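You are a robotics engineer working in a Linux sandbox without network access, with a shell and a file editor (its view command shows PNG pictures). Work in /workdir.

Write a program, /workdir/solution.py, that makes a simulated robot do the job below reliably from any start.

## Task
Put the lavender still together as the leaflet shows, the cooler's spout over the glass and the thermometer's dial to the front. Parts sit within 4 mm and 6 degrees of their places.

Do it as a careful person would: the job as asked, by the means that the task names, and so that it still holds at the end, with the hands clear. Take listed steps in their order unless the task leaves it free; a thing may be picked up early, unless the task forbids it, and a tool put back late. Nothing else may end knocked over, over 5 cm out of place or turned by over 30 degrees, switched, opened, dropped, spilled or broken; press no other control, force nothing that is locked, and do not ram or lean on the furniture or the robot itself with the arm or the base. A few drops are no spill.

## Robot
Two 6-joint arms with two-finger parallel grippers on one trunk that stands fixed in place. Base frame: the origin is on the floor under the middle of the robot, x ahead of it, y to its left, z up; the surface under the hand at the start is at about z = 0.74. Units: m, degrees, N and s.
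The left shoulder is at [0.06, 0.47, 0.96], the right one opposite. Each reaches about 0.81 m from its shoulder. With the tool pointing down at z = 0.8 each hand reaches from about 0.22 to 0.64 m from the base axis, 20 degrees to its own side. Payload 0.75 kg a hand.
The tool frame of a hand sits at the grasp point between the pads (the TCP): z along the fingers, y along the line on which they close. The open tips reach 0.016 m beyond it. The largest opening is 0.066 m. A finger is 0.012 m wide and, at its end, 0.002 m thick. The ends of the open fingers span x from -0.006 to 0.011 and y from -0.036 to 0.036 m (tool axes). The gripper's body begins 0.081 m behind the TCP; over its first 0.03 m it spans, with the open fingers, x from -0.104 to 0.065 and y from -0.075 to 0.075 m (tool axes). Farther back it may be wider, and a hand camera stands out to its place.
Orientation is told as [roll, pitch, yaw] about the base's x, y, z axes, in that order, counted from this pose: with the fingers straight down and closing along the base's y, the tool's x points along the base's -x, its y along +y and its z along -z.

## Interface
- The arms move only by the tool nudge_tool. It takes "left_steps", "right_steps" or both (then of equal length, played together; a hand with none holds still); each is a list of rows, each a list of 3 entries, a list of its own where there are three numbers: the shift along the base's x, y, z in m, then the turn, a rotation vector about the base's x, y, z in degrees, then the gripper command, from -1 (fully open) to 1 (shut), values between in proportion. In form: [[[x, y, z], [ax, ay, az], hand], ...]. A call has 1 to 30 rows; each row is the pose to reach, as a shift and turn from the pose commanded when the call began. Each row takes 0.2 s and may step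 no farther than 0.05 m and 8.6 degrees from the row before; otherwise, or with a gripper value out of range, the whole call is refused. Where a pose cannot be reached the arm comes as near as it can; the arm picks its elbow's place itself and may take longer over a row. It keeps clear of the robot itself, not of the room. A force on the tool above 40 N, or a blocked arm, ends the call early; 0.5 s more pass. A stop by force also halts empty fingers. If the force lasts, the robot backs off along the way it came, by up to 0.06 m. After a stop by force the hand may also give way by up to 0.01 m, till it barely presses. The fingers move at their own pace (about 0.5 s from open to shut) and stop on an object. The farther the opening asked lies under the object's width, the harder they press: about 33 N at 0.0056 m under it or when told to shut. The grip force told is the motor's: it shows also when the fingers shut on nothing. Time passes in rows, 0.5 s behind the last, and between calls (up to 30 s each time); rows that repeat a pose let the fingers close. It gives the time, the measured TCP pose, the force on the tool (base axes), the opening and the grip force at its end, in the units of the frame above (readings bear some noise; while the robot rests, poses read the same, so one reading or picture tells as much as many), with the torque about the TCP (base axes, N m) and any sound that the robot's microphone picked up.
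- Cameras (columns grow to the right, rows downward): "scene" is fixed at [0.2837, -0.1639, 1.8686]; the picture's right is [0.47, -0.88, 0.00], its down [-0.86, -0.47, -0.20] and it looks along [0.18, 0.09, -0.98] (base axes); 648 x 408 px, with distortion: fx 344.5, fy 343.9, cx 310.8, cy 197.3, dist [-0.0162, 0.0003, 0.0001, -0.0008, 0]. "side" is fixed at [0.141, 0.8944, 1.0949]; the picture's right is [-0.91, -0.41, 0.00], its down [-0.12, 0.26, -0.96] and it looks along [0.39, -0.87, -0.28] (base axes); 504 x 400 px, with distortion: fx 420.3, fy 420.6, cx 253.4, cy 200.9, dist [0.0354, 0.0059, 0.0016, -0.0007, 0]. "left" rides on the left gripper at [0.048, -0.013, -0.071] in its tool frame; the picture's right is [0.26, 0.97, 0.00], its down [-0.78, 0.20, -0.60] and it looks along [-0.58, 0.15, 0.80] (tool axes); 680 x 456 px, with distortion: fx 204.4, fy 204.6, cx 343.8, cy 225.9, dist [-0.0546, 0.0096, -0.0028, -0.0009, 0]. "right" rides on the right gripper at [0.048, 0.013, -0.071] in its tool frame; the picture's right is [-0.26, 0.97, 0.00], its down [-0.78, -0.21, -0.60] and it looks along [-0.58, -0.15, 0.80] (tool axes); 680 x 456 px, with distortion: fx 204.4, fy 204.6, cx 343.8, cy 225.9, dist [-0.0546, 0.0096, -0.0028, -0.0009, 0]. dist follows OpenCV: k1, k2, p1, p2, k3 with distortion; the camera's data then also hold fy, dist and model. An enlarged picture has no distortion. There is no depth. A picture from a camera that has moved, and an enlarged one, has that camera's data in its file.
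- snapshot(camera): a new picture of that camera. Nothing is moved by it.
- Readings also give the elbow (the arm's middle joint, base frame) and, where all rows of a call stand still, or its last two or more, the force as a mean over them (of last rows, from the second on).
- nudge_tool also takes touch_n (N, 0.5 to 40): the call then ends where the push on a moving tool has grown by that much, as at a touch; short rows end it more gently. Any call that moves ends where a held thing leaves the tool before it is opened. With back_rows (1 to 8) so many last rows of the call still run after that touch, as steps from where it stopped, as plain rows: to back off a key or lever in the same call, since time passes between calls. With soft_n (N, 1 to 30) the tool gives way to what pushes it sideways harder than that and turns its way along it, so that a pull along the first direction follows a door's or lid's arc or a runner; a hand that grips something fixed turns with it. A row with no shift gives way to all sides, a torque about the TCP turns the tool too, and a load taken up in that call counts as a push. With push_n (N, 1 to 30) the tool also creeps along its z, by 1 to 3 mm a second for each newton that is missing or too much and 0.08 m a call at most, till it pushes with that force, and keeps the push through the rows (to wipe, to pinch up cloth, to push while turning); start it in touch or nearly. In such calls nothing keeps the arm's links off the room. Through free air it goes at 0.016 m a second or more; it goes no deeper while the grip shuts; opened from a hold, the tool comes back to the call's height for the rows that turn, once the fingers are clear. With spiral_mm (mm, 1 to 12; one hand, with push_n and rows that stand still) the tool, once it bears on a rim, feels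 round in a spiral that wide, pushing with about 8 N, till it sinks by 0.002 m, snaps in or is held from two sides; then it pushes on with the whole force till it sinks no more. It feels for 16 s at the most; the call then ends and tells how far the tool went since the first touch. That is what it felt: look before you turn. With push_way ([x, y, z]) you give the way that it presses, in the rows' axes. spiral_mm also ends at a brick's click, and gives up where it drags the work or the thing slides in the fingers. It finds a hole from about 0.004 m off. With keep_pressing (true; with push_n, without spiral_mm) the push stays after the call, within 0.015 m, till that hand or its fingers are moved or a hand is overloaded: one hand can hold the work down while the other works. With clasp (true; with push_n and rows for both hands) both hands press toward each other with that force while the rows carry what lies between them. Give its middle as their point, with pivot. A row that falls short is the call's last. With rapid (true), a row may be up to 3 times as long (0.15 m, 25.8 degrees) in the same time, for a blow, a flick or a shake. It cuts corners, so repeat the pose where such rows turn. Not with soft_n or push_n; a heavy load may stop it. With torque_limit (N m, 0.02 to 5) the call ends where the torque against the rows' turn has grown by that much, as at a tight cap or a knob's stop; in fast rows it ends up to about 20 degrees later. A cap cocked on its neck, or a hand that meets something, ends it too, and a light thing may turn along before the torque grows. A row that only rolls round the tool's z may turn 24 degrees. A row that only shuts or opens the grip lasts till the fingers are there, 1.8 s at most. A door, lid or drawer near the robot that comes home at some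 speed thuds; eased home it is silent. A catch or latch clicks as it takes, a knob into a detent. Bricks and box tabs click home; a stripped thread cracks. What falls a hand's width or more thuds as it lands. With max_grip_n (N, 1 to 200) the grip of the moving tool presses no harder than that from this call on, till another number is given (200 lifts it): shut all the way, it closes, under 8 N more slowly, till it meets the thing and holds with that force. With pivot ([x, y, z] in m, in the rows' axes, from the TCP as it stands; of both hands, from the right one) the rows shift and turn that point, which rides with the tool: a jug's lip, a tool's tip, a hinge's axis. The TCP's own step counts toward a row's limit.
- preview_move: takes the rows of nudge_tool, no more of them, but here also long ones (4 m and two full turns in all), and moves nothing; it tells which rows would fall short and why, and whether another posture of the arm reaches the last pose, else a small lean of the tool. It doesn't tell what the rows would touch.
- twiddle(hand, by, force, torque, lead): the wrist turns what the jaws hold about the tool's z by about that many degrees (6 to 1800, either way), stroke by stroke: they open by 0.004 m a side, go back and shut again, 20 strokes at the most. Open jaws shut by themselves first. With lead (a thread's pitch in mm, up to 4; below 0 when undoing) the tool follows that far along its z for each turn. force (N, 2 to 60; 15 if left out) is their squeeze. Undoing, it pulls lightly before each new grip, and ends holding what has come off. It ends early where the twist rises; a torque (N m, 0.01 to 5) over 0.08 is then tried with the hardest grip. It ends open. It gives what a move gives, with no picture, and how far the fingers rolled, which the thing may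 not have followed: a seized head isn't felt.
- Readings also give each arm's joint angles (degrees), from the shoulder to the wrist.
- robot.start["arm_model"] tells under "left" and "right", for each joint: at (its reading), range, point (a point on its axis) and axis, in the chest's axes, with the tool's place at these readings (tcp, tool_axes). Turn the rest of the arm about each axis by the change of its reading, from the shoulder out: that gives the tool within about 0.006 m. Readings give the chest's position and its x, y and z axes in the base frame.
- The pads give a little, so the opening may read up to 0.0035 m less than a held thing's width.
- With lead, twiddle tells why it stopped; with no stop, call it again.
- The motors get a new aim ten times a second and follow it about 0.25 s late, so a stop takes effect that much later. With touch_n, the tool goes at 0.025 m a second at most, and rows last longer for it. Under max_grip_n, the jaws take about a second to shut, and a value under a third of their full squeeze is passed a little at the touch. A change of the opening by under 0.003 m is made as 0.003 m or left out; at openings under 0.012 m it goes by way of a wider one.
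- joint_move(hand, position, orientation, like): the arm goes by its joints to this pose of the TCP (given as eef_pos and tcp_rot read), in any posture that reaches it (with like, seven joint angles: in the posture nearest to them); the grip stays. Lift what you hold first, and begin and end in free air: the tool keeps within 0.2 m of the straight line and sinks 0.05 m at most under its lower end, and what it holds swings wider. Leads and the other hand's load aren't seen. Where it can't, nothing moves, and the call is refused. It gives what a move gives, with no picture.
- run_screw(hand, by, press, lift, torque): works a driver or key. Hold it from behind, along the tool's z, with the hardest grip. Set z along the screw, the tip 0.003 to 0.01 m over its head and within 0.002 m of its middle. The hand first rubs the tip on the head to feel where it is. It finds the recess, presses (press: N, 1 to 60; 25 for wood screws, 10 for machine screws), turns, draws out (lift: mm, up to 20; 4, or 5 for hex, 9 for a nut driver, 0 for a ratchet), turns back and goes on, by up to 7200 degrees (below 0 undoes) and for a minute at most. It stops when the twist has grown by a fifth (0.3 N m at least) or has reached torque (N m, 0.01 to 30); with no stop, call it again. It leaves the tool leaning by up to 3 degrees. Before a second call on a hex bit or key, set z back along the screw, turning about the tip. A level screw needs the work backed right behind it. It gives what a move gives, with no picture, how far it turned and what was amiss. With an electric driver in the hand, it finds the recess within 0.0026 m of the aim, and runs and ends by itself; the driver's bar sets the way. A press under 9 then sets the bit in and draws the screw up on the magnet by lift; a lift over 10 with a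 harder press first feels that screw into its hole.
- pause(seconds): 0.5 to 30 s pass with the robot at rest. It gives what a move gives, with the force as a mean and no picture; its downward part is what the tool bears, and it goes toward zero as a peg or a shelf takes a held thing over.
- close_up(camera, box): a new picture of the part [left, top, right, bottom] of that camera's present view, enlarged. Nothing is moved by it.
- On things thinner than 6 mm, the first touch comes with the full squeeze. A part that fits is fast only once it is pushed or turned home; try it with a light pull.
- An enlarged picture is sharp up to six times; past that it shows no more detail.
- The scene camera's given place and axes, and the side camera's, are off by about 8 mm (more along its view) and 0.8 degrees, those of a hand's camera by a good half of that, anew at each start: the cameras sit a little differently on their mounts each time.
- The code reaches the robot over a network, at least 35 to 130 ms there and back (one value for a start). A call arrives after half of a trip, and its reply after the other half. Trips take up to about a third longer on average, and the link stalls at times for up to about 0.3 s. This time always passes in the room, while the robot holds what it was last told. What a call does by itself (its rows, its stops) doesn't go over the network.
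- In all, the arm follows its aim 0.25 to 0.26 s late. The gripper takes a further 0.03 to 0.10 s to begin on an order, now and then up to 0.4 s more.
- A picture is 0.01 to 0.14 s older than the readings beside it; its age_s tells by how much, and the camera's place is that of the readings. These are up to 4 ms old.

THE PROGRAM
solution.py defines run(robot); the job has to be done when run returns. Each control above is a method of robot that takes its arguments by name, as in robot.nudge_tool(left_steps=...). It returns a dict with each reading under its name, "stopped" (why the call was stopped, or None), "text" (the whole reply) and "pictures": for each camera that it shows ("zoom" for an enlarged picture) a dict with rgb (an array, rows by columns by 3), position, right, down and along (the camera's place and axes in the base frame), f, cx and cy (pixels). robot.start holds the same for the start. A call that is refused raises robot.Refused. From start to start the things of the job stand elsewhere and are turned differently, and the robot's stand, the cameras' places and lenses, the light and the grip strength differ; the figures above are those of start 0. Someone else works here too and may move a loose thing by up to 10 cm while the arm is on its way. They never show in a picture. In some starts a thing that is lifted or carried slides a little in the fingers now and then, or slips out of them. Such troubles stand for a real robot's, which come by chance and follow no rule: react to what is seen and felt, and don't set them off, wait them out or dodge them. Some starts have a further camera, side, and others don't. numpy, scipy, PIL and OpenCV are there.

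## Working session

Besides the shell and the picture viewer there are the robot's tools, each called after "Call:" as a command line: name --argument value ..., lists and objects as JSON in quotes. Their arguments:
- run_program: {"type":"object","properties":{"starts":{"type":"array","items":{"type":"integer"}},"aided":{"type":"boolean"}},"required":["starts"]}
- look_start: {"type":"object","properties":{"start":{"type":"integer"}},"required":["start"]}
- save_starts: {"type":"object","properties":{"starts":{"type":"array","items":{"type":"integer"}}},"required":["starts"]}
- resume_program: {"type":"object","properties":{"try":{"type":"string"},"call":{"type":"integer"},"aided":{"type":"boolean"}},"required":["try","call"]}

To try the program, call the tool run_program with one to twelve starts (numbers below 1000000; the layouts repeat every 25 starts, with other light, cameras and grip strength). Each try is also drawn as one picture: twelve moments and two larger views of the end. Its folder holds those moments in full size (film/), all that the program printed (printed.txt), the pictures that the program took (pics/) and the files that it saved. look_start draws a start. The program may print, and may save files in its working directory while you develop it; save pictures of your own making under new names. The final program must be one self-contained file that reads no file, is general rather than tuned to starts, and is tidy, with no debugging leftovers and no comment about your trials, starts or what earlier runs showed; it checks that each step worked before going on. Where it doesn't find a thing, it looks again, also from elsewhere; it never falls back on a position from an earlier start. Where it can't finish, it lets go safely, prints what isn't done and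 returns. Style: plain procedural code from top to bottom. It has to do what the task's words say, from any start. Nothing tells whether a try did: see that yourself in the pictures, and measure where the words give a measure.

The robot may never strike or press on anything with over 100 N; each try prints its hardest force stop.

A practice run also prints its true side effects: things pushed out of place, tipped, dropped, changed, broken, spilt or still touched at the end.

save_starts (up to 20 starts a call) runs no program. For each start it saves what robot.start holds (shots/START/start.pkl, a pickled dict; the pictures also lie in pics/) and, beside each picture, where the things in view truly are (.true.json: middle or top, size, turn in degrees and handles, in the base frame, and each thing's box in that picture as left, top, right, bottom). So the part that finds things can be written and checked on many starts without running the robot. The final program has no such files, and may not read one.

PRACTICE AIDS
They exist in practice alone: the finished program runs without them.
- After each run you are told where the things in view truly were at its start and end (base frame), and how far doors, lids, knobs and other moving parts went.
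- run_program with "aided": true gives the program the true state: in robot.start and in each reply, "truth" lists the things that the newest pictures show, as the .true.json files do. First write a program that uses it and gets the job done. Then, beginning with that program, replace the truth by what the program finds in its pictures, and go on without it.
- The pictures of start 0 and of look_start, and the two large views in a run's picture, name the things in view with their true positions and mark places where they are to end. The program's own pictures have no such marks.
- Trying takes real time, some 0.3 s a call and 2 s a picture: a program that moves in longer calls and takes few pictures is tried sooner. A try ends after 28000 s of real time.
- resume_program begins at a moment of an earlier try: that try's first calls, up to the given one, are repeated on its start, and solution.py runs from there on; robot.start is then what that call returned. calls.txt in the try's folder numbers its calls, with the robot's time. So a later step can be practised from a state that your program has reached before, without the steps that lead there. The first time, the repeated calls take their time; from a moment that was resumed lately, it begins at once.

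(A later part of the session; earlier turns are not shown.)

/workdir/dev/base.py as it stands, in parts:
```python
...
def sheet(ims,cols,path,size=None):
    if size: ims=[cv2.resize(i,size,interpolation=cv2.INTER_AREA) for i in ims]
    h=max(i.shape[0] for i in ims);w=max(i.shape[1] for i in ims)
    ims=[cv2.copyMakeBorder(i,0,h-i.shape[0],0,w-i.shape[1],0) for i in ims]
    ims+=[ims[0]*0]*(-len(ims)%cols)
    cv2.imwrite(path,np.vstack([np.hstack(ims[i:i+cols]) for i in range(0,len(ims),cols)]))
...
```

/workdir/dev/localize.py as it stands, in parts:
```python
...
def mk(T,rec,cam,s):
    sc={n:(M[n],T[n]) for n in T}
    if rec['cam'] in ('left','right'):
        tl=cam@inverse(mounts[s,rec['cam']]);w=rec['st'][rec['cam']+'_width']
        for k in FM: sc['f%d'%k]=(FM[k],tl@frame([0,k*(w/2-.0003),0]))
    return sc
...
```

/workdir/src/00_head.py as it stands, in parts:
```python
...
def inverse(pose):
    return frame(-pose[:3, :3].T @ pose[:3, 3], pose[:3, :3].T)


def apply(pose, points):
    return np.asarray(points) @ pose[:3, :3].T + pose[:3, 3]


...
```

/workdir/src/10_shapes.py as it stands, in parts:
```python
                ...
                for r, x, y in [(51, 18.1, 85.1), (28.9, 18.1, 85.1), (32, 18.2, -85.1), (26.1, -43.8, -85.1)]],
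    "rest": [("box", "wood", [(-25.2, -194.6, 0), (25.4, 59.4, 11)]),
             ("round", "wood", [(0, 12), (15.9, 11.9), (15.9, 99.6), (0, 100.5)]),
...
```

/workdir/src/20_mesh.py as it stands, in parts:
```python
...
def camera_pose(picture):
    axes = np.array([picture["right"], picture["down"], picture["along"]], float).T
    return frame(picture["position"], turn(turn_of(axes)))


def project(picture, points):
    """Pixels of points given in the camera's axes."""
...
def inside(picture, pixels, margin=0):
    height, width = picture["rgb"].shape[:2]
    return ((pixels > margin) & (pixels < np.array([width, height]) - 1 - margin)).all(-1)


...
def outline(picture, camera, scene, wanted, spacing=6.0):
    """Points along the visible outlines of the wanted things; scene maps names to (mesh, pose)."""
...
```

```bash
cd /workdir && cat dev/base.py dev/kin0.py dev/kin1.py dev/localize.py dev/over.py; cat dev/shapes_v1.py
```

```text
import pickle,glob,json,time,sys
for f in sorted(glob.glob('/workdir/src/[0-8]*.py')): exec(compile(open(f).read(),f,'exec'))
np.set_printoptions(suppress=True, precision=2, linewidth=200)
TN={'spirit burner':'burner','stove ring':'stove','still pot':'pot','still column':'column','lavender sieve':'sieve','onion dome':'dome','catch glass':'glass','cooler pedestal':'pedestal','cooler bucket':'bucket','cooling coil':'coil','swan neck pipe':'pipe','dial thermometer':'dial'}
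def true_poses(truth):
    out={}
    for n,t in truth.items():
        if n not in TN: continue
        k=TN[n];R=about_z((t['yaw']+90)*DEG)
        off={'bucket':(10.5,0,0),'pipe':(0,85,0)}.get(k,(0,0,0))
        p=np.array(t['centre'])+R@np.array(off)*MM;p[2]=TABLE
        out[k]=frame(p,R)
    if 'pipe' in out: out['rest']=out['pipe'].copy()
    return out
def draw(P,lines,scale=1,extra=None):
    im=cv2.resize(P['rgb'][...,::-1],None,fx=scale,fy=scale,interpolation=cv2.INTER_CUBIC).copy()
    if lines is not None:
        for i,u in enumerate((lines['pixel']+0.5)*scale-0.5):
            col=(0,255,0) if extra is None or extra[i] else (255,0,255)
            cv2.circle(im,(int(round(u[0]*16)),int(round(u[1]*16))),12,col,-1,cv2.LINE_AA,4)
    return im
def sheet(ims,cols,path,size=None):
    if size: ims=[cv2.resize(i,size,interpolation=cv2.INTER_AREA) for i in ims]
    h=max(i.shape[0] for i in ims);w=max(i.shape[1] for i in ims)
    ims=[cv2.copyMakeBorder(i,0,h-i.shape[0],0,w-i.shape[1],0) for i in ims]
    ims+=[ims[0]*0]*(-len(ims)%cols)
    cv2.imwrite(path,np.vstack([np.hstack(ims[i:i+cols]) for i in range(0,len(ims),cols)]))
R0=np.diag([-1.,1,-1])
def read_tool(st,h): return frame(st[h+'_eef_pos'],Rotation.from_euler('xyz',st[h+'_tcp_rot'],degrees=True).as_matrix()@R0)
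def warp(P,cam,c,u,v,w,h,s):
    a=(np.arange(w)-w/2)/s/1000;b=(h/2-np.arange(h))/s/1000
    X=np.array(c)+a[None,:,None]*np.array(u)+b[:,None,None]*np.array(v)
    U=project(P,apply(inverse(cam),X)).astype('f')
    return cv2.remap(P['rgb'][...,::-1],U[...,0],U[...,1],cv2.INTER_CUBIC)
def grid(im,s,step=10,c=(0,0),lab=2):
    h,w=im.shape[:2];o=im.copy();G=[(k,int(round(w/2+(k*step-c[0])*s)),int(round(h/2-(k*step-c[1])*s))) for k in range(-60,61)]
    for k,x,y in G: cv2.line(o,(x,0),(x,h),(255,255,0),1);cv2.line(o,(0,y),(w,y),(255,255,0),1)
    o=cv2.addWeighted(o,0.25,im,0.75,0)
    for k,x,y in G:
        if k%lab==0: cv2.putText(o,str(k*step),(x-8,12),0,0.4,(0,0,255),1);cv2.putText(o,str(k*step),(0,y+4),0,0.4,(0,0,255),1)
    return o
import time, pickle
import numpy as np, cv2
from scipy.spatial.transform import Rotation as Rot
R0 = np.diag([-1.0, 1.0, -1.0])
def rpy(r): return Rot.from_euler("xyz", r, degrees=True).as_matrix() @ R0
def to_rpy(R): return Rot.from_matrix(R @ R0).as_euler("xyz", degrees=True)
def tool(az, tilt, roll=0):
    return Rot.from_euler("ZY", [az, -tilt], degrees=True).as_matrix() @ R0 @ Rot.from_euler("z", roll, degrees=True).as_matrix()
ST = {}
LOG = []
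def note(r, tag=""):
    ST.update({k: v for k, v in r.items() if k != "pictures"})
    LOG.append((tag, {k: v for k, v in r.items() if k != "pictures"}))
    return r
def pose(h): return np.array(ST[h + "_eef_pos"]), rpy(ST[h + "_tcp_rot"])
def go(robot, h, p, R, g=-1, step=0.03, hold=1, **kw):
    p0, Ra = pose(h)
    d = np.array(p) - p0
    w = Rot.from_matrix(R @ Ra.T).as_rotvec(degrees=True)
    n = int(max(1, np.ceil(np.linalg.norm(d) / step), np.ceil(np.linalg.norm(w) / 7)))
    n = min(n, 30 - hold)
    rows = [[(d * (i + 1) / n).tolist(), (w * (i + 1) / n).tolist(), g] for i in range(n)]
    rows += [rows[-1]] * hold
    return note(robot.nudge_tool(**{h + "_steps": rows}, **kw), "go")
def err(h, p, R):
    p0, Ra = pose(h)
    return np.round((p0 - p) * 1000, 1), np.round(Rot.from_matrix(Ra @ R.T).as_rotvec(degrees=True), 1)
def rz(a): c, s = np.cos(a), np.sin(a); return np.array([[c, -s, 0], [s, c, 0], [0, 0, 1]])
def ry(a): c, s = np.cos(a), np.sin(a); return np.array([[c, 0, s], [0, 1, 0], [-s, 0, c]])
SH = {"left": np.array([0.06, 0.47, 0.96]), "right": np.array([0.06, -0.47, 0.96])}
LT = 0.1997
def fk(h, q):
    A = rz(q[0]); B = A @ ry(q[1] + q[2]); R = B @ rz(q[3]) @ ry(q[4]) @ rz(q[5])
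    return SH[h] + A @ ry(q[1]) @ [0.06, 0, 0.3] + B[:, 2] * 0.3 + R[:, 2] * LT, R
def ik(h, p, R):
    w = p - R[:, 2] * LT - SH[h]
    d = np.linalg.norm(w); a = np.hypot(0.06, 0.3)
    q1 = np.arctan2(w[1], w[0])
    lean = np.arctan2(np.hypot(w[0], w[1]), w[2])
    up = lean - np.arccos((a * a + d * d - 0.09) / (2 * a * d))
    fo = lean + np.arccos((0.09 + d * d - a * a) / (0.6 * d))
    q2 = up - np.arctan2(0.06, 0.3)
    M = (rz(q1) @ ry(fo)).T @ R
    return np.array([q1, q2, fo - q2, np.arctan2(M[1, 2], M[0, 2]), np.arccos(M[2, 2]), np.arctan2(M[2, 1], -M[2, 0])])
def qread(h, r=None):
    a = np.radians(np.array((r or ST)[h + "_joint angles"]))[[0, 1, 3, 4, 5, 6]]
    return a * ([1] * 6 if h == "right" else [-1, 1, 1, -1, 1, -1])
CMD = {}
def jump(robot, h, p, R):
    CMD[h] = (np.array(p), R)
    return note(robot.joint_move(hand=h, position=list(map(float, p)), orientation=to_rpy(R).tolist()), "jump")
def play(robot, h, poses, g=-1, **kw):
    p0, Ra = CMD[h]
    rows = [[(p - p0).tolist(), Rot.from_matrix(R @ Ra.T).as_rotvec(degrees=True).tolist(), g] for p, R in poses]
    CMD[h] = poses[-1]
    return note(robot.nudge_tool(**{h + "_steps": rows}, **kw), "play")
def line(a, b, step=0.03, n=1):
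    d = b[0] - a[0]; w = Rot.from_matrix(b[1] @ a[1].T).as_rotvec()
    n = int(max(n, np.ceil(np.linalg.norm(d) / step), np.ceil(np.linalg.norm(w) / 0.13)))
    return [(a[0] + d * (i + 1) / n, Rot.from_rotvec(w * (i + 1) / n).as_matrix() @ a[1]) for i in range(n)]
exec(open('dev/base.py').read())
mounts=pickle.load(open('dev/mounts.pkl','rb'))
M={n:build_mesh(s) for n,s in SHAPES.items()};FM={s:build_mesh(finger_shape(s)) for s in (1,-1)}
rng=np.random.default_rng(0)
def mk(T,rec,cam,s):
    sc={n:(M[n],T[n]) for n in T}
    if rec['cam'] in ('left','right'):
        tl=cam@inverse(mounts[s,rec['cam']]);w=rec['st'][rec['cam']+'_width']
        for k in FM: sc['f%d'%k]=(FM[k],tl@frame([0,k*(w/2-.0003),0]))
    return sc
def fine(P,get,x,sig,want,jac,steps=((8,4),(6,2.5),(4,1.5),(4,1.))):
    for reach,wd in steps:
        cam,sc=get(x);L=outline(P,cam,sc,want,4)
        if L is None: return x,0,L,None
        o,wt=edge_choices(P,L,reach);J=wrenches(L)@jac(x);d=np.zeros(6)
        for k in range(3):
            t,c=assign(o,wt,J@d,np.full(len(o),wd));W=c/wd**2
            d=np.linalg.solve(J.T@(J*W[:,None])+np.diag(1/sig**2),J.T@(W*t))
        x=moved(x,d)
    return x,c.mean(),L,c
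def rough(P,get,x,sig,want,jac):
    for f in (1,.4):
        cam,sc=get(x);L=outline(P,cam,sc,want,4)
        if L is None: return x
        d,_=rough_match(P,cam,L,np.tile(jac(x)*sig*f,(len(L['pixel']),1,1)),rng);x=moved(x,d*sig*f)
    return x
if __name__=='__main__':
  for s in (0,10,4):
    truth,OUT=pickle.load(open(f'runs/008_start{s}/data.pkl','rb'));T=true_poses(truth)
    tabs={};cams=[];ims=[];Q=[]
    for i,r in enumerate(OUT):
        c=r['cam'];P=r['pics'][0][1]
        if c not in tabs: tabs[c]=colour_table(colour_cast(P));print(c,colour_cast(P))
        P=prepare(P,tabs[c]);hand=c in('left','right')
        x=read_tool(r['st'],c)@mounts[s,c] if hand else camera_pose(P)
        sig=np.array([8*MM]*3+[(2.2 if hand else .8)*DEG]*3)
        get=lambda x:(x,mk(T,r,x,s));jac=lambda x:-twist_about(x)
        best=None
        for k in range(2):
            y=fine(P,get,rough(P,get,x,sig,list(T),jac),sig,list(T),jac)
            if best is None or y[1]>best[1]: best=y
        x,q,L,cc=best;cams.append(x);Q.append(q)
        if i==0:
            b=frame([.53,0,TABLE]);sg=np.array([.025,.025,1e-6,1e-6,1e-6,.01])
            g2=lambda b:(x,{'board':(M['board'],b)})
            b,q,L,cc=fine(P,g2,rough(P,g2,b,sg,['board'],twist_about),sg,['board'],twist_about);T['board']=b;print('board',b[:3,3]*1000,yaw_of(b)/DEG,q)
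        if i%11==2: ims.append(draw(P,L,1,cc>.5)[::-1,::-1])
    print(np.array(Q))
    pickle.dump((T,cams,Q),open(f'dev/loc{s}.pkl','wb'))
    if s==0: sheet(ims[:6],3,'v/a.png')
exec(open('dev/localize.py').read().split("if __name__")[0])
want=sys.argv[1].split(',');per=int(sys.argv[2]);C={k:[] for k in want}
for s in (0,10,4):
    truth,OUT=pickle.load(open(f'runs/008_start{s}/data.pkl','rb'));T,cams,Q=pickle.load(open(f'dev/loc{s}.pkl','rb'))
    for i,r in enumerate(OUT):
        for nm,P in r['pics'][1:]:
            k=TN.get(nm,nm)
            if k not in want or Q[i]<.3: continue
            cam=cams[i]@inverse(camera_pose(r['pics'][0][1]))@camera_pose(P);L=outline(P,cam,mk(T,r,cam,s),[k]+['rest']*(k in('pipe','dial')),6)
            if L is None: continue
            m=L['name']==k
            if m.sum()<5: continue
            lo,hi=L['pixel'][m].min(0),L['pixel'][m].max(0);c=(lo+hi)/2;sz=(hi-lo).max()*1.25;f=480/sz
            im=cv2.warpAffine(P['rgb'][...,::-1],np.array([[f,0,240-f*c[0]],[0,f,240-f*c[1]]]),(480,480),flags=cv2.INTER_CUBIC)
            for u in (L['pixel']-c)*f+240: cv2.circle(im,(int(u[0]*16),int(u[1]*16)),14,(0,255,0),-1,cv2.LINE_AA,4)
            C[k].append((m.sum(),im[::-1,::-1] if r['cam'] in('left','right') else im))
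sheet([im for k in want for _,im in sorted(C[k],key=lambda a:-a[0])[:per]],4,'v/a.png')

# ---------------------------------------------------------------- the parts (mm, each standing on z = 0)

PAINTS = ["copper", "brass", "wood", "oak", "black", "steel", "lavender", "glass", "blue", "white", "marble", "other"]


def hoop(inner, outer, low, high):
    return [(inner, low), (outer, low), (outer, high), (inner, high), (inner, low)]


def bead(radius, z, thick):
    return [(radius + thick * np.cos(a), z + thick * np.sin(a)) for a in np.arange(9) * np.pi / 4]


SHAPES = {
    "board": [("box", "wood", [(-82.5, -155, 0), (82.5, 155, 15)])]
             + [("round", "brass", [(r - 4, 15), (r, 15), (r, 21), (r - 1.5, 21), (r - 4, 18.5), (r - 4, 15)], (x, y, 0))
                for r, x, y in [(52.3, 18.5, 85), (30.3, 18.5, 85), (33.3, 18.5, -85), (27.3, -43.5, -85)]],
    "rest": [("box", "wood", [(-26, -195, 0), (26, 60, 12)]),
             ("round", "wood", [(0, 12), (16, 12), (16, 100), (0, 100)]),
             ("round", "wood", [(0, 12), (16, 12), (16, 27), (0, 27)], (0, -170, 0)),
             ("round", "wood", [(0, 12), (11, 12), (11, 40), (0, 40)], (0, 46, 0))],
    "burner": [("round", "brass", [(0, 0), (24, 0), (25, 1), (25, 21.5), (23.5, 23.5), (9, 29), (9, 35), (0, 35)]),
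               ("round", "white", [(0, 35), (4, 35), (4, 41), (3, 42), (0, 42)])],
    "glass": [("round", "glass", [(0, 0), (22, 0), (22, 50.5), (0, 50.5)]),
              ("round", "blue", bead(21.1, 51.6, 1.3))],
    "stove": [("round", "black", hoop(43, 47, 0, 8)), ("round", "black", hoop(43, 47, 40, 58))]
             + [("box", "black", [(43, -5, 8), (47, 5, 40)], angle) for angle in range(30, 360, 60)],
    "pedestal": [("round", "oak", [(0, 0), (26.5, 0), (28, 1.5), (28, 16), (21, 25), (21, 42.5), (28, 50.5), (28, 73),
                                   (26, 75), (0, 75)])],
    "pot": [("round", "copper", [(0, 0), (39, 0), (41, 2), (41, 5), (45.5, 5.2), (52, 15), (55, 28), (53, 43),
                                 (49, 53), (41, 62.5), (27.6, 69), (27.6, 86), (28.3, 87), (27.3, 88), (25.7, 87),
                                 (25.7, 68), (0, 68)])]
           + [("tube", "brass", [(-14, s * 52, 45.5), (-12, s * 66, 53.5), (-7, s * 69.5, 55.5), (7, s * 69.5, 55.5),
                                 (12, s * 66, 53.5), (14, s * 52, 45.5)], 2.6) for s in (-1, 1)],
    "bucket": [("round", "copper", [(0, 0), (37, 0), (38.5, 1.5), (39.7, 6), (43.7, 83), (44.5, 84), (43.5, 85),
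                                    (42, 84), (38, 10), (0, 10)]),
               ("round", "brass", bead(41, 30, 0.9)),
               ("tube", "brass", [(-39.7, 0, 18), (-57.6, 0, 16.7), (-61.5, 0, 13.4), (-62, 0, 4.5)], 3.3)],
    "column": [("round", "copper", [(20, 0), (22.5, 0), (24, 1.5), (24, 6.5), (27.6, 7), (27.6, 48), (28.3, 49),
                                    (27.3, 50), (25.7, 49), (25.7, 10), (20, 10), (20, 0)]),
               ("round", "brass", bead(27.8, 19.7, 0.8))],
    "coil": [("round", "copper", hoop(20, 27.6, 0, 5)),
             ("tube", "copper", [(24 * np.cos(a), 24 * np.sin(a), 11 + a * 1.6) for a in np.arange(81) * np.pi / 8]
              + [(23, 0, 66), (0, 0, 82)], 3.4),
             ("round", "brass", [(0, 87), (11, 87), (11, 105), (9.5, 105), (8, 103), (8, 92), (0, 92)])],
    "sieve": [("round", "steel", [(0, 0), (23.5, 0), (23.5, 28), (0, 28)]),
              ("round", "lavender", [(0, 28), (22, 28), (19.5, 31), (0, 31)]),
              ("round", "brass", [(0, 30), (3, 30), (3, 47.5), (6, 48), (6, 61), (4.8, 62), (0, 62)])],
    "dome": [("round", "copper", [(0, 0), (22.5, 0), (24, 1.5), (24, 6.5), (28, 7), (29.5, 13.5), (38.3, 22), (42, 33.5),
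                                  (37.5, 47), (25, 58.5), (11, 68), (11, 85.5), (9, 85.5), (9, 72), (0, 72)]),
             ("round", "brass", bead(11, 85, 1))],
    "pipe": [("round", "copper", [(0, 104), (9, 104), (9, 134), (0, 134)]),
             ("round", "brass", [(0, 101), (11, 101), (11, 103.5), (0, 103.5)]),
             ("round", "brass", [(0, 28), (11, 28), (11, 30.5), (0, 30.5)], (0, -170, 0)),
             ("tube", "copper", [(0, 0, 119), (0, -66, 137.5), (0, -78, 138.5), (0, -89, 135), (0, -151.6, 108),
                                 (0, -163, 97), (0, -169.5, 81), (0, -170, 30)], 6)],
    "dial": [("disc", "brass", [(0, -6), (15, -6), (16, -5), (16, 5), (15, 6), (0, 6)], (0, 0, 61)),
             ("disc", "white", [(0, -6.4), (14, -6.4), (14, -6), (0, -6)], (0, 0, 61)),
             ("round", "brass", [(0, 40.5), (5.5, 40.5), (5.5, 46), (0, 46)])],
}

# A finger's cross sections from the hand to the tip: z, x from, x to, y from, y to (tool axes, hand shut).
FINGER = [(-75, -16.4, 20.8, 6.8, 25.1), (-58.7, -16.2, 20.9, 6.9, 25.2), (-54.4, -23.5, 27.6, 6.5, 24.9),
          (-48.3, -22.8, 29.2, 5.8, 24.3), (-44.4, -21.6, 27.7, 5.6, 24.9), (-38.9, -19.3, 21.2, 4.9, 24.3),
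          (15.9, 0.4, 10.0, -0.4, 1.2)]


def finger_shape(side):
    rings = [[(x0, y0, z), (x1, y0, z), (x1, y1, z), (x0, y1, z)] for z, x0, x1, y0, y1 in FINGER]
    rings = np.array(rings + [[np.mean(rings[-1], 0)] * 4])
    return [("skin", "black", rings if side > 0 else rings[:, ::-1] * (1, -1, 1))]
```

View /workdir/start0/pics/000_scene.png

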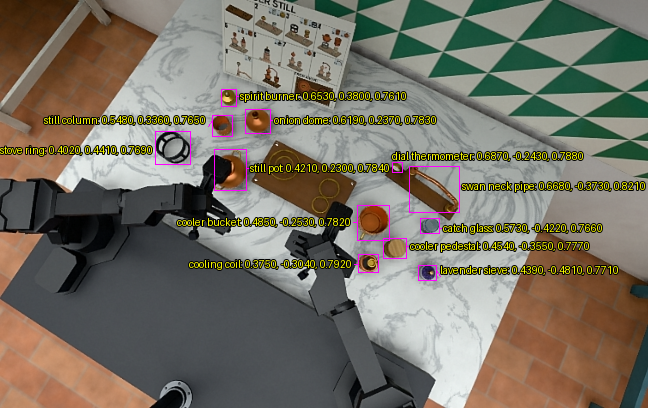

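View /workdir/start0/pics/000_side.png

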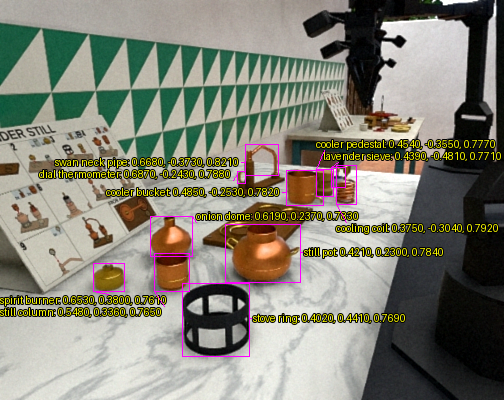

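```bash
cd /workdir && cat dev/collect.py dev/shapefit.py dev/ba.py dev/fingers.py; ls v shots/0 shots/0/pics; cat shots/0/pics/*scene*.true.json | head -60
```

```text
def box_at(P, c, size):
    d = np.array(c) - P["position"]
    z = d @ P["along"]
    if z < 0.03: return None
    x, y = d @ P["right"] / z, d @ P["down"] / z
    r2 = x * x + y * y
    if r2 > 2.5: return None
    k = 1 + P["dist"][0] * r2 + P["dist"][1] * r2 * r2
    u, v = P["cx"] + P["f"] * x * k, P["cy"] + P["f"] * y * k
    H, W = P["rgb"].shape[:2]
    if not (10 < u < W - 10 and 10 < v < H - 10): return None
    s = max(P["f"] * size / z / 2, H / 12)
    b = [u - s * W / H, v - s, u + s * W / H, v + s]
    return [int(max(0, b[0])), int(max(0, b[1])), int(min(W, b[2])), int(min(H, b[3]))]
OUT = []
def shoot(robot, cam, things=(), tag=""):
    note(robot.pause(seconds=0.5))
    P = robot.snapshot(camera=cam)["pictures"][cam]
    rec = dict(cam=cam, st=dict(ST), cmd=dict(CMD), pics=[("full", P)], tag=tag)
    for n, c, size in things:
        b = box_at(P, c, size)
        if b: rec["pics"].append((n, robot.close_up(camera=cam, box=b)["pictures"]["zoom"]))
    OUT.append(rec)
def goto(robot, h, p, R):
    L = line(CMD[h], (np.array(p), R))
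    for i in range(0, len(L), 28): play(robot, h, L[i:i + 28])
def run(robot):
    note(robot.start)
    truth = {t["name"]: t for t in robot.start["truth"]}
    allt = [(n, t["centre"], max(t["size"]) * 1.5) for n, t in truth.items() if n != "pipe rest"]
    park = {"left": ([0.15, 0.25, 1.15], tool(-70, 0)), "right": ([0.15, -0.25, 1.15], tool(70, 0))}
    for h in park: jump(robot, h, *park[h])
    B = ("board", [0.52, 0, 0.75], 0.36)
    shoot(robot, "scene", [B, ("l", [0.52, 0.35, 0.75], 0.42), ("r", [0.48, -0.35, 0.75], 0.42), ("p", [0.7, -0.27, 0.78], 0.3)])
    shoot(robot, "side", [B] + allt)
    rng = np.random.default_rng(int(truth["still pot"]["centre"][0] * 1e4))
    for h, s in (("left", 1), ("right", -1)):
        k = 0
        while k < 24:
            p = np.array([rng.uniform(0.3, 0.62), s * rng.uniform(-0.1, 0.42), rng.uniform(0.93, 1.08)])
            tilt = rng.uniform(0, 65)
            az = np.degrees(np.arctan2(p[1] - SH[h][1], p[0] - 0.06)) + rng.uniform(-40, 40)
            R = tool(az, tilt)
            with np.errstate(invalid="ignore"): q = np.degrees(ik(h, p, R))
            if not np.isfinite(q).all() or q[1] > 65 or q[2] < 25 or not 20 < q[4] < 120 or abs(q[3]) > 100: continue
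            goto(robot, h, p, R)
            shoot(robot, h, [B], "rand")
            k += 1
        goto(robot, h, [0.45, s * 0.05, 0.98], tool(-s * 50, 40))
        for x, az in ((0.44, 65), (0.54, 75)):
            goto(robot, h, [x, s * 0.03, 0.93], tool(-s * az, 55))
            goto(robot, h, [x, s * 0.03, 0.85], tool(-s * az, 55))
            shoot(robot, h, [t for t in allt if t[1][1] * s < 0], "low")
            goto(robot, h, [x, s * 0.03, 0.95], tool(-s * az, 55))
        goto(robot, h, [0.48, 0, 0.9], tool(-s * 20, 35))
        shoot(robot, h, [B] + [t for t in allt if "pipe" in t[0] or "dial" in t[0]], "front")
        goto(robot, h, [0.4, s * 0.1, 1.0], tool(-s * 40, 10))
        for g in (-1, -0.5, 0, 0.5, 1):
            play(robot, h, [CMD[h]] * 4, g)
            shoot(robot, h, [], "fingers")
        goto(robot, h, *park[h])
    pickle.dump((truth, OUT), open("data.pkl", "wb"))
import re
SRC=open('/workdir/src/10_shapes.py').read()
def blocks(src):
    a=src.index('SHAPES = {');b=src.index('\n}\n',a)
    ms=list(re.finditer(r'\n    "(\w+)": ',src[a:b]))
    return {m.group(1):(a+m.end(),(a+ms[i+1].start() if i+1<len(ms) else b)) for i,m in enumerate(ms)}
class Shape:
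    def __init__(s,name,text,sig=0.6):
        s.name=name;s.text=text
        skip=[m.span() for m in re.finditer(r'range\([^)]*\)|in \([^)]*\)|np\.pi / \d+|arange\(\d+\)',text)]
        s.spans=[m.span() for m in re.finditer(r'(?<![\w.])\d+\.?\d*',text) if float(m.group())!=0 and not any(a<=m.start()<b for a,b in skip)]
        s.x0=np.array([float(text[a:b]) for a,b in s.spans]);s.x=s.x0.copy();s.sig=np.full(len(s.x),sig)
        s.update(True)
    def txt(s,x,fmt='%.6f'):
        t=s.text
        for (a,b),v in list(zip(s.spans,x))[::-1]:
            w=fmt%v
            if fmt!='%.6f': w=w.rstrip('0').rstrip('.')
            t=t[:a]+w+t[b:]
        return t
    def ev(s,x): return eval('('+s.txt(x).rstrip().rstrip(',')+')')
    def update(s,der=False):
        s.mesh=build_mesh(s.ev(s.x))
        if der:
            D=[]
            for i in range(len(s.x)):
                y=s.x.copy();y[i]+=1e-3
                p=np.concatenate([rings_of(q).reshape(-1,3) for q in s.ev(y)])*MM
                D.append((p-s.mesh['points'])/1e-3 if p.shape==s.mesh['points'].shape else s.mesh['points']*0)
            s.D=np.array(D);s.sig=np.minimum(s.sig,s.sig*1.5e-3/np.maximum(np.abs(s.D).max((1,2)),1e-9))
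    def jac(s,L,m,R):
        e=L['ends'][m];push=L['push'][m]@R
        return np.einsum('pnk,nk->np',s.D[:,e[:,0]]*(1-L['part'][m])+s.D[:,e[:,1]]*L['part'][m],push)
def load_shapes(): return {n:Shape(n,SRC[a:b]) for n,(a,b) in blocks(SRC).items()}
def save_shapes(SH,names,path='/workdir/src/10_shapes.py'):
    src=SRC
    for n,(a,b) in list(blocks(SRC).items())[::-1]:
        if n in names: src=src[:a]+SH[n].txt(SH[n].x,'%.1f')+src[b:]
    open(path,'w').write(src)
exec(open('dev/localize.py').read().split("if __name__")[0]);exec(open('dev/shapefit.py').read())
SH=load_shapes();n=0;IX={}
def alloc(k,m):
    global n
    IX[k]=np.arange(n,n+m);n+=m
for k,s in SH.items(): alloc(k,len(s.x))
D={}
for s in (0,10,4):
    truth,OUT=pickle.load(open(f'runs/008_start{s}/data.pkl','rb'));T,cams,Q=pickle.load(open(f'dev/loc{s}.pkl','rb'))
    tabs={}
    for r in OUT:
        if r['cam'] not in tabs: tabs[r['cam']]=colour_table(colour_cast(r['pics'][0][1]))
    D[s]=dict(OUT=OUT,T=T,T0=true_poses(truth),cams=cams,Q=Q,tabs=tabs)
    for k in T: alloc((s,k),3)
    for i in range(len(OUT)): alloc((s,i),6)
PL=[0,1,5]
if len(sys.argv)>2:
    for d in D.values():
        for c in d['cams']: c[2,3]+=.0017
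sched=eval(sys.argv[1]) if len(sys.argv)>1 else [(2.5,),(2,),(1.5,),(1,),(.7,),(.5,),(.4,)]
for it,(mm,) in enumerate(sched):
    H=np.zeros((n,n));g=np.zeros(n);st={k:[0,0,0] for k in SH}
    for k,s in SH.items(): H[IX[k],IX[k]]=1/s.sig**2;g[IX[k]]=(s.x0-s.x)/s.sig**2;M[k]=s.mesh
    for s,d in D.items():
        T=d['T']
        for k in T:
            sg=np.array([.35*MM,.35*MM,.35*DEG]);ix=IX[s,k]
            if k in d['T0']:
                e=inverse(T[k])@d['T0'][k];H[ix,ix]=1/sg**2;g[ix]=np.r_[e[:2,3],yaw_of(e)]/sg**2
            else: H[ix,ix]=1/(sg*20)**2
        for i,r in enumerate(d['OUT']):
            ic=IX[s,i];H[ic,ic]=1/np.array([.01]*3+[.02]*3)**2
            if d['Q'][i]<.3 or r['tag']=='fingers': continue
            for nm,P in r['pics']:
                cam=d['cams'][i]@inverse(camera_pose(r['pics'][0][1]))@camera_pose(P)
                L=outline(P,cam,mk(T,r,cam,s),list(T),5)
                if L is None: continue
                wd=np.hypot(.7,mm*MM*L['scale']);P=prepare(P,d['tabs'][r['cam']])
                o,wt=edge_choices(P,L,int(min(25,3+2*np.percentile(wd,80))));t,c=assign(o,wt,wd*0,wd)
                W=c/wd**2/3*np.where(L['scale']>1100,1,.1);w=wrenches(L);Jc=-w@twist_about(cam)
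                for k in np.unique(L['name']):
                    m=L['name']==k;J=np.c_[SH[k].jac(L,m,T[k][:3,:3]),(w[m]@twist_about(T[k]))[:,PL],Jc[m]];ix=np.r_[IX[k],IX[s,k],ic]
                    H[np.ix_(ix,ix)]+=J.T@(J*W[m,None]);g[ix]+=J.T@(W*t)[m]
                    z=m&(L['scale']>1500);st[k][0]+=z.sum();st[k][1]+=c[z].sum();st[k][2]+=(c*(t/L['scale'])**2)[z].sum()
    x=np.linalg.solve(H,g)
    for k,s in SH.items(): s.x+=x[IX[k]];s.update()
    for s,d in D.items():
        for k in d['T']: v=np.zeros(6);v[PL]=x[IX[s,k]];d['T'][k]=moved(d['T'][k],v)
        d['cams']=[moved(c,x[IX[s,i]]) for i,c in enumerate(d['cams'])]
    print(it,' '.join('%s %.2f/%.2f'%(k,v[1]/v[0],1000*np.sqrt(v[2]/v[1])) for k,v in st.items() if v[0]),flush=True)
save_shapes(SH,list(SH))
for s,d in D.items(): pickle.dump((d['T'],d['cams'],d['Q']),open(f'dev/loc{s}.pkl','wb'));print(d['T']['board'][:3,3]*1000,yaw_of(d['T']['board'])/DEG)
exec(open('dev/base.py').read())
MOUNT={'right':frame([.048,.013,-.0705],turn(np.array([-25.71,-33.37,100.8])*DEG)),'left':frame([.048,-.013,-.0705],turn(np.array([-31.17,-24,72.44])*DEG))}
views=[]
for s in range(25):
    S=pickle.load(open(f'shots/{s}/start.pkl','rb'))
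    for h in MOUNT: views.append(((s,h),S['pictures'][h],S[h+'_width']))
for s in (0,10,4):
    for r in pickle.load(open(f'runs/008_start{s}/data.pkl','rb'))[1]:
        if r['tag']=='fingers': views.append(((s,r['cam']),r['pics'][0][1],r['st'][r['cam']+'_width']))
tab=colour_table([0,0])
views=[(k,prepare(P,tab),w) for k,P,w in views]
keys=sorted({v[0] for v in views});X={k:np.zeros(6) for k in keys}
SIG=np.array([3*MM]*3+[.3*DEG]*3)
rng=np.random.default_rng(0)
def fscene(w): return {n:(build_mesh(finger_shape(s)),frame([0,s*w/2,0])) for n,s in (('a',1),('b',-1))}
for k,P,w in views[:50]:
    for it in range(3):
        cam=moved(MOUNT[k[1]],X[k]);L=outline(P,cam,fscene(w),'ab',6)
        tw=np.tile(-twist_about(cam)*SIG*(1,.5,.3)[it],(len(L['pixel']),1,1))
        d,sc=rough_match(P,cam,L,tw,rng);X[k]=X[k]+d*SIG*(1,.5,.3)[it];P['maps'].clear()
F0=np.array(FINGER,float);F=F0.copy();nf=F.size
FS=np.full(F.shape,3.);FS[-1,0]=0.2;FS[0,0]=0.01
for it,(reach,wd) in enumerate([(20,10),(20,8),(14,6),(14,5),(10,4),(10,3),(8,2),(8,2),(6,1.5),(6,1.5),(6,1.2),(6,1.2)]):
    FINGER=F.tolist();base={s:build_mesh(finger_shape(s))['points'] for s in (1,-1)};dV={1:[],-1:[]}
    for i in range(nf):
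        G=F.copy();G.flat[i]+=1;FINGER=G.tolist()
        for s in dV: dV[s].append(build_mesh(finger_shape(s))['points']-base[s])
    FINGER=F.tolist()
    n=nf+6*len(keys);H=np.zeros((n,n));g=np.zeros(n)
    H[range(nf),range(nf)]=1/FS.ravel()**2;g[:nf]=(F0-F).ravel()/FS.ravel()**2
    for i,k in enumerate(keys):
        ix=np.arange(6)+nf+6*i;H[ix,ix]=1/SIG**2;g[ix]=-X[k]/SIG**2
    res=[];ims=[]
    for j,(k,P,w) in enumerate(views):
        cam=moved(MOUNT[k[1]],X[k]);L=outline(P,cam,fscene(w),'ab',6)
        o,wt=edge_choices(P,L,reach);t,c=assign(o,wt,o[:,0]*0,np.full(len(o),wd))
        Js=np.zeros((len(o),nf))
        for nm,s in (('a',1),('b',-1)):
            m=L['name']==nm;D=np.array(dV[s]);e=L['ends'][m]
            Js[m]=np.einsum('pnk,nk->np',D[:,e[:,0]]*(1-L['part'][m])+D[:,e[:,1]]*L['part'][m],L['push'][m])
        J=np.c_[Js,-wrenches(L)@twist_about(cam)];ix=np.r_[np.arange(nf),np.arange(6)+nf+6*keys.index(k)]
        W=c/(wd*2)**2*(3 if j>=50 else 1)
        H[np.ix_(ix,ix)]+=J.T@(J*W[:,None]);g[ix]+=J.T@(W*t);res.append((np.sqrt((c*t*t).sum()/c.sum()),c.mean()))
        if j in (6,41,60,62,63,64): ims.append(draw(P,L,1,c>.5)[::-1,::-1])
    d=np.linalg.solve(H,g);F+=d[:nf].reshape(F.shape)
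    for i,k in enumerate(keys): X[k]+=d[nf+6*i:nf+6*i+6]
    print(it,np.mean(res,0),np.min(res,0))
print(F)
A=np.array([X[k] for k in keys])/np.array([MM]*3+[DEG]*3);print(A.mean(0),A.std(0),abs(A).max(0))
print([(k,(X[k]/np.array([MM]*3+[DEG]*3)).round(2).tolist()) for k in keys if k[0] in (0,10,4)])
pickle.dump({k:moved(MOUNT[k[1]],X[k]) for k in keys},open('dev/mounts.pkl','wb'))
sheet(ims,3,'v/a.png')
shots/0:
pics
start.pkl

shots/0/pics:
000_left.json
000_left.png
000_left.true.json
000_right.json
000_right.png
000_right.true.json
000_scene.json
000_scene.png
000_scene.true.json
000_side.json
000_side.png
000_side.true.json

v:
a.png
b.png
{"time_s": 0.0, "things": [{"name": "spirit burner", "centre": [0.653, 0.38, 0.761], "size": [0.05, 0.05, 0.042], "yaw": -104.0, "tilt": 0, "foot_top_z": [0.74, 0.782], "box": [221, 89, 236, 106]}, {"name": "stove ring", "centre": [0.402, 0.441, 0.769], "size": [0.094, 0.094, 0.058], "yaw": -100.0, "tilt": 0, "foot_top_z": [0.74, 0.798], "box": [155, 131, 190, 164]}, {"name": "still pot", "centre": [0.421, 0.23, 0.784], "size": [0.146, 0.109, 0.088], "yaw": 3.0, "tilt": 0, "foot_top_z": [0.74, 0.828], "box": [214, 149, 246, 190]}, {"name": "still column", "centre": [0.548, 0.336, 0.765], "size": [0.056, 0.055, 0.05], "yaw": -92.0, "tilt": 0, "foot_top_z": [0.74, 0.79], "box": [212, 115, 232, 136]}, {"name": "lavender sieve", "centre": [0.439, -0.481, 0.771], "size": [0.047, 0.047, 0.062], "yaw": -122.0, "tilt": 0, "foot_top_z": [0.74, 0.802], "box": [418, 265, 436, 280]}, {"name": "onion dome", "centre": [0.619, 0.237, 0.783], "size": [0.084, 0.084, 0.086], "yaw": -111.0, "tilt": 0, "foot_top_z": [0.74, 0.826], "box": [245, 109, 270, 133]}, {"name": "catch glass", "centre": [0.573, -0.422, 0.766], "size": [0.044, 0.044, 0.052],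 "yaw": -92.0, "tilt": 0, "foot_top_z": [0.74, 0.792], "box": [420, 218, 439, 233]}, {"name": "cooler pedestal", "centre": [0.454, -0.355, 0.777], "size": [0.056, 0.056, 0.075], "yaw": -90.0, "tilt": 0, "foot_top_z": [0.74, 0.815], "box": [383, 238, 406, 258]}, {"name": "cooler bucket", "centre": [0.485, -0.253, 0.782], "size": [0.088, 0.109, 0.085], "yaw": -93.0, "tilt": 0, "foot_top_z": [0.74, 0.825], "box": [357, 205, 389, 240]}, {"name": "cooling coil", "centre": [0.375, -0.304, 0.792], "size": [0.055, 0.055, 0.105], "yaw": -88.0, "tilt": 0, "foot_top_z": [0.74, 0.845], "box": [358, 254, 378, 272]}, {"name": "swan neck pipe", "centre": [0.668, -0.373, 0.821], "size": [0.192, 0.022, 0.129], "yaw": -98.0, "tilt": 0, "foot_top_z": [0.756, 0.885], "box": [409, 166, 459, 212]}, {"name": "dial thermometer", "centre": [0.687, -0.243, 0.788], "size": [0.032, 0.012, 0.057], "yaw": -98.0, "tilt": 0, "foot_top_z": [0.76, 0.817], "box": [392, 162, 402, 172]}]}
```

```bash
cd /workdir && cp src/10_shapes.py dev/shapes_v2_ba.py && python dev/over.py board 4 && python - <<'E'
exec(open('dev/localize.py').read().split("if __name__")[0])
# enlarged views of the rings
ims=[]
for s in (0,10,4):
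    truth,OUT=pickle.load(open(f'runs/008_start{s}/data.pkl','rb'));T,cams,Q=pickle.load(open(f'dev/loc{s}.pkl','rb'))
    for i,r in enumerate(OUT):
        if r['tag'] not in('front','rand'): continue
        for nm,P in r['pics'][1:]:
            if nm!='board':continue
            cam=cams[i]@inverse(camera_pose(r['pics'][0][1]))@camera_pose(P)
            for c,rad in (((18,85,18),.062),((-10,-85,18),.07)):
                p=apply(inverse(cam)@T['board'],np.array(c)*MM);u=project(P,p)
                if p[2]<=0 or not inside(P,u,60): continue
                sc=P['f']/p[2]
                L=outline(P,cam,mk(T,r,cam,s),['board'],5)
                f=640/(2*rad*sc)
                im=cv2.warpAffine(P['rgb'][...,::-1],np.array([[f,0,320-f*u[0]],[0,f,240-f*u[1]]]),(640,480),flags=cv2.INTER_CUBIC)
                im0=im.copy()
                for w in (L['pixel']-u)*f+(320,240): cv2.circle(im,(int(w[0]*16),int(w[1]*16)),14,(0,255,0),-1,cv2.LINE_AA,4)
                ims.append((sc,c[1],im[::-1,::-1],im0[::-1,::-1]))
o=[]
for y in (85,-85):
    a=sorted([i for i in ims if i[1]==y],key=lambda a:-a[0]);print([round(i[0]) for i in a[:5]])
    o+=[a[0][2],a[0][3]]
sheet(o,2,'v/a.png')
E
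```

```text
[1865, 1604, 1538, 1519, 1451]
[1754, 1671, 1641, 1559, 1557]
```

View /workdir/v/a.png

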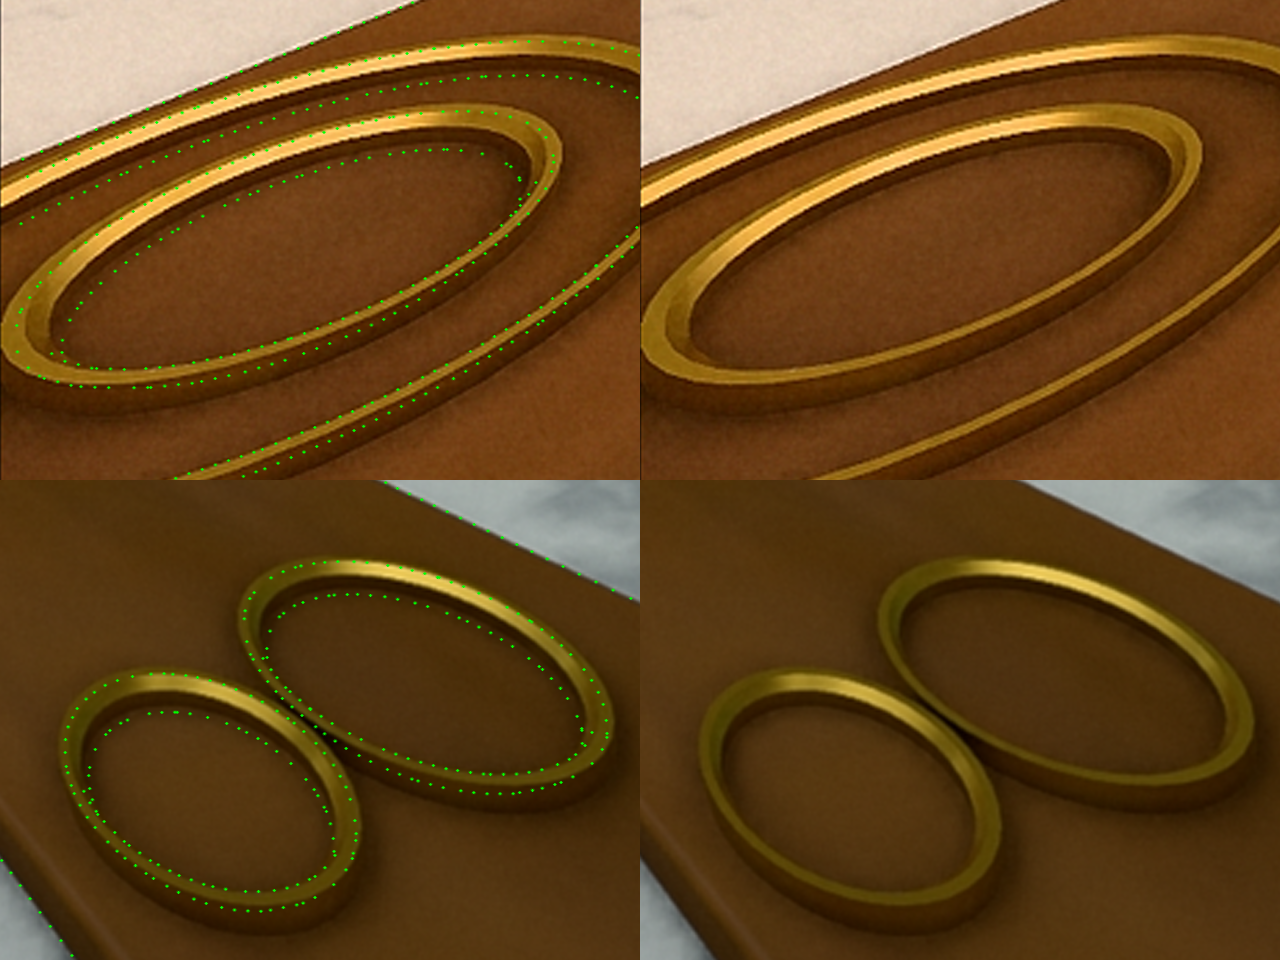

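```bash
cd /workdir && python - <<'E'
s=open('src/10_shapes.py').read()
a=s.index('    "board": [');b=s.index('    "rest": [')
s=s[:a]+'''    "board": [slab("wood", -82.5, 82.5, -155, 155, 15, 1.2)]
             + [("round", "brass", [(r - 4, 18.5), (r, 21), (r - 1.5, 21.01), (r - 4, 18.5)], (x, y, 0))
                for r, x, y in [(52.3, 18.3, 85), (30.3, 18.3, 85), (33.3, 18.3, -85), (27.3, -43.7, -85)]],
'''+s[b:]
s=s.replace('''SHAPES = {''','''def slab(paint, x0, x1, y0, y1, height, bevel):
    rings = [[(x0 + d, y0 + d, z), (x1 - d, y0 + d, z), (x1 - d, y1 - d, z), (x0 + d, y1 - d, z)]
             for d, z in ((bevel, 0), (0, bevel), (0, height - bevel), (bevel, height))]
    return "skin", paint, rings + [[np.mean(rings[-1], 0)] * 4]


SHAPES = {''')
s=s.replace('''("box", "wood", [(-25.2, -194.6, 0), (25.4, 59.4, 11)])''','''slab("wood", -26, 26, -195, 60, 12, 1.2)''')
open('src/10_shapes.py','w').write(s)
E
time python dev/ba.py "[(1.5,),(1,),(.7,),(.5,),(.4,),(.4,)]" && sed -n 20,40p src/10_shapes.py
```

```text
0 board 0.82/0.67 rest 0.77/0.39 burner 0.84/0.28 glass 0.83/0.48 stove 0.76/0.36 pedestal 0.87/0.20 pot 0.81/0.39 bucket 0.82/0.39 column 0.80/0.36 coil 0.73/0.76 sieve 0.77/0.35 dome 0.80/0.40 pipe 0.86/0.29 dial 0.84/0.33
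1 board 0.84/0.23 rest 0.75/0.18 burner 0.83/0.22 glass 0.81/0.38 stove 0.75/0.25 pedestal 0.86/0.16 pot 0.80/0.31 bucket 0.80/0.29 column 0.78/0.28 coil 0.71/0.43 sieve 0.76/0.29 dome 0.77/0.34 pipe 0.86/0.28 dial 0.84/0.25
2 board 0.83/0.20 rest 0.75/0.15 burner 0.82/0.19 glass 0.79/0.34 stove 0.74/0.20 pedestal 0.86/0.14 pot 0.78/0.29 bucket 0.78/0.26 column 0.77/0.25 coil 0.69/0.30 sieve 0.75/0.25 dome 0.75/0.32 pipe 0.85/0.26 dial 0.82/0.22
3 board 0.83/0.20 rest 0.74/0.14 burner 0.82/0.18 glass 0.76/0.31 stove 0.73/0.17 pedestal 0.86/0.14 pot 0.76/0.27 bucket 0.77/0.24 column 0.76/0.23 coil 0.66/0.25 sieve 0.73/0.24 dome 0.74/0.29 pipe 0.84/0.25 dial 0.81/0.19
4 board 0.82/0.19 rest 0.74/0.14 burner 0.81/0.16 glass 0.75/0.29 stove 0.72/0.16 pedestal 0.85/0.13 pot 0.76/0.26 bucket 0.76/0.21 column 0.76/0.21 coil 0.64/0.24 sieve 0.71/0.22 dome 0.76/0.26 pipe 0.83/0.24 dial 0.80/0.18
5 board 0.82/0.19 rest 0.74/0.13 burner 0.81/0.15 glass 0.75/0.29 stove 0.72/0.16 pedestal 0.85/0.13 pot 0.76/0.25 bucket 0.76/0.21 column 0.76/0.20 coil 0.64/0.24 sieve 0.72/0.22 dome 0.74/0.25 pipe 0.84/0.23 dial 0.80/0.17
[511.82   0.07 740.  ] 0.0012895797561363557
[511.8    0.11 740.  ] -0.023527821540930714
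[511.9    0.08 740.  ] -0.03385462457919491

SHAPES = {
    "board": [slab("wood", -81.3, 82.6, -154.4, 154.5, 15.4, 1.2)]
             + [("round", "brass", [(r - 4.5, 20), (r, 21.6), (r - 2.6, 21.7), (r - 4, 18.5)], (x, y, 0))
                for r, x, y in [(52, 17.9, 84.9), (30, 18, 85), (33, 18, -85), (27.1, -43.9, -85)]],
    "rest": [slab("wood", -25.5, 25.6, -194.4, 59.5, 11.5, 0.8),
             ("round", "wood", [(0, 12), (15.9, 12.1), (15.9, 99.8), (0, 100.9)]),
             ("round", "wood", [(0, 12), (16, 11.8), (15.8, 25.8), (0, 27)], (0, -170, 0)),
             ("round", "wood", [(0, 12), (11, 11.9), (10.9, 39.8), (0, 40)], (0, 46, 0))],
    "burner": [("round", "brass", [(0, 0), (22.6, 0), (24.5, 1.7), (24.8, 21.9), (24, 24), (8.8, 29.9), (8.8, 35.9), (0, 35)]),
               ("round", "white", [(0, 36.2), (3.7, 37), (4, 40.8), (2.9, 42), (0, 42)])],
    "glass": [("round", "glass", [(0, 0), (21.7, 0), (22, 49.3), (0, 50.5)]),
              ("round", "blue", bead(21.2, 50.7, 1.2))],
    "stove": [("round", "black", hoop(43.5, 47, 0, 9.7)), ("round", "black", hoop(43.4, 47, 40.1, 57.7))]
             + [("box", "black", [(43.8, -4.9, 8.5), (46.4, 4.6, 40.2)], angle) for angle in range(30, 360, 60)],
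    "pedestal": [("round", "oak", [(0, 0), (26.4, 0), (27.9, 1.6), (28, 15.7), (21, 24), (21, 41.7), (28, 49.9), (28, 72.7),
                                   (25.9, 74.9), (0, 75)])],
    "pot": [("round", "copper", [(0, 0), (36.7, 0), (41.3, 2.8), (40.9, 5.2), (47.6, 7.5), (52.8, 16.1), (56.3, 29), (53, 46.5),
                                 (49.6, 52.5), (41.9, 62.8), (27.8, 70), (28.2, 86.7), (27.9, 87.7), (27.2, 87.9), (26.8, 87.4),
                                 (25.7, 68), (0, 68)])]
           + [("tube", "brass", [(-14, s * 52.1, 45.9), (-12.3, s * 66, 54.1), (-7.7, s * 68.9, 55.7), (7.2, s * 69, 55.9),
real	1m7.812s
user	1m9.524s
sys	0m0.572s
```

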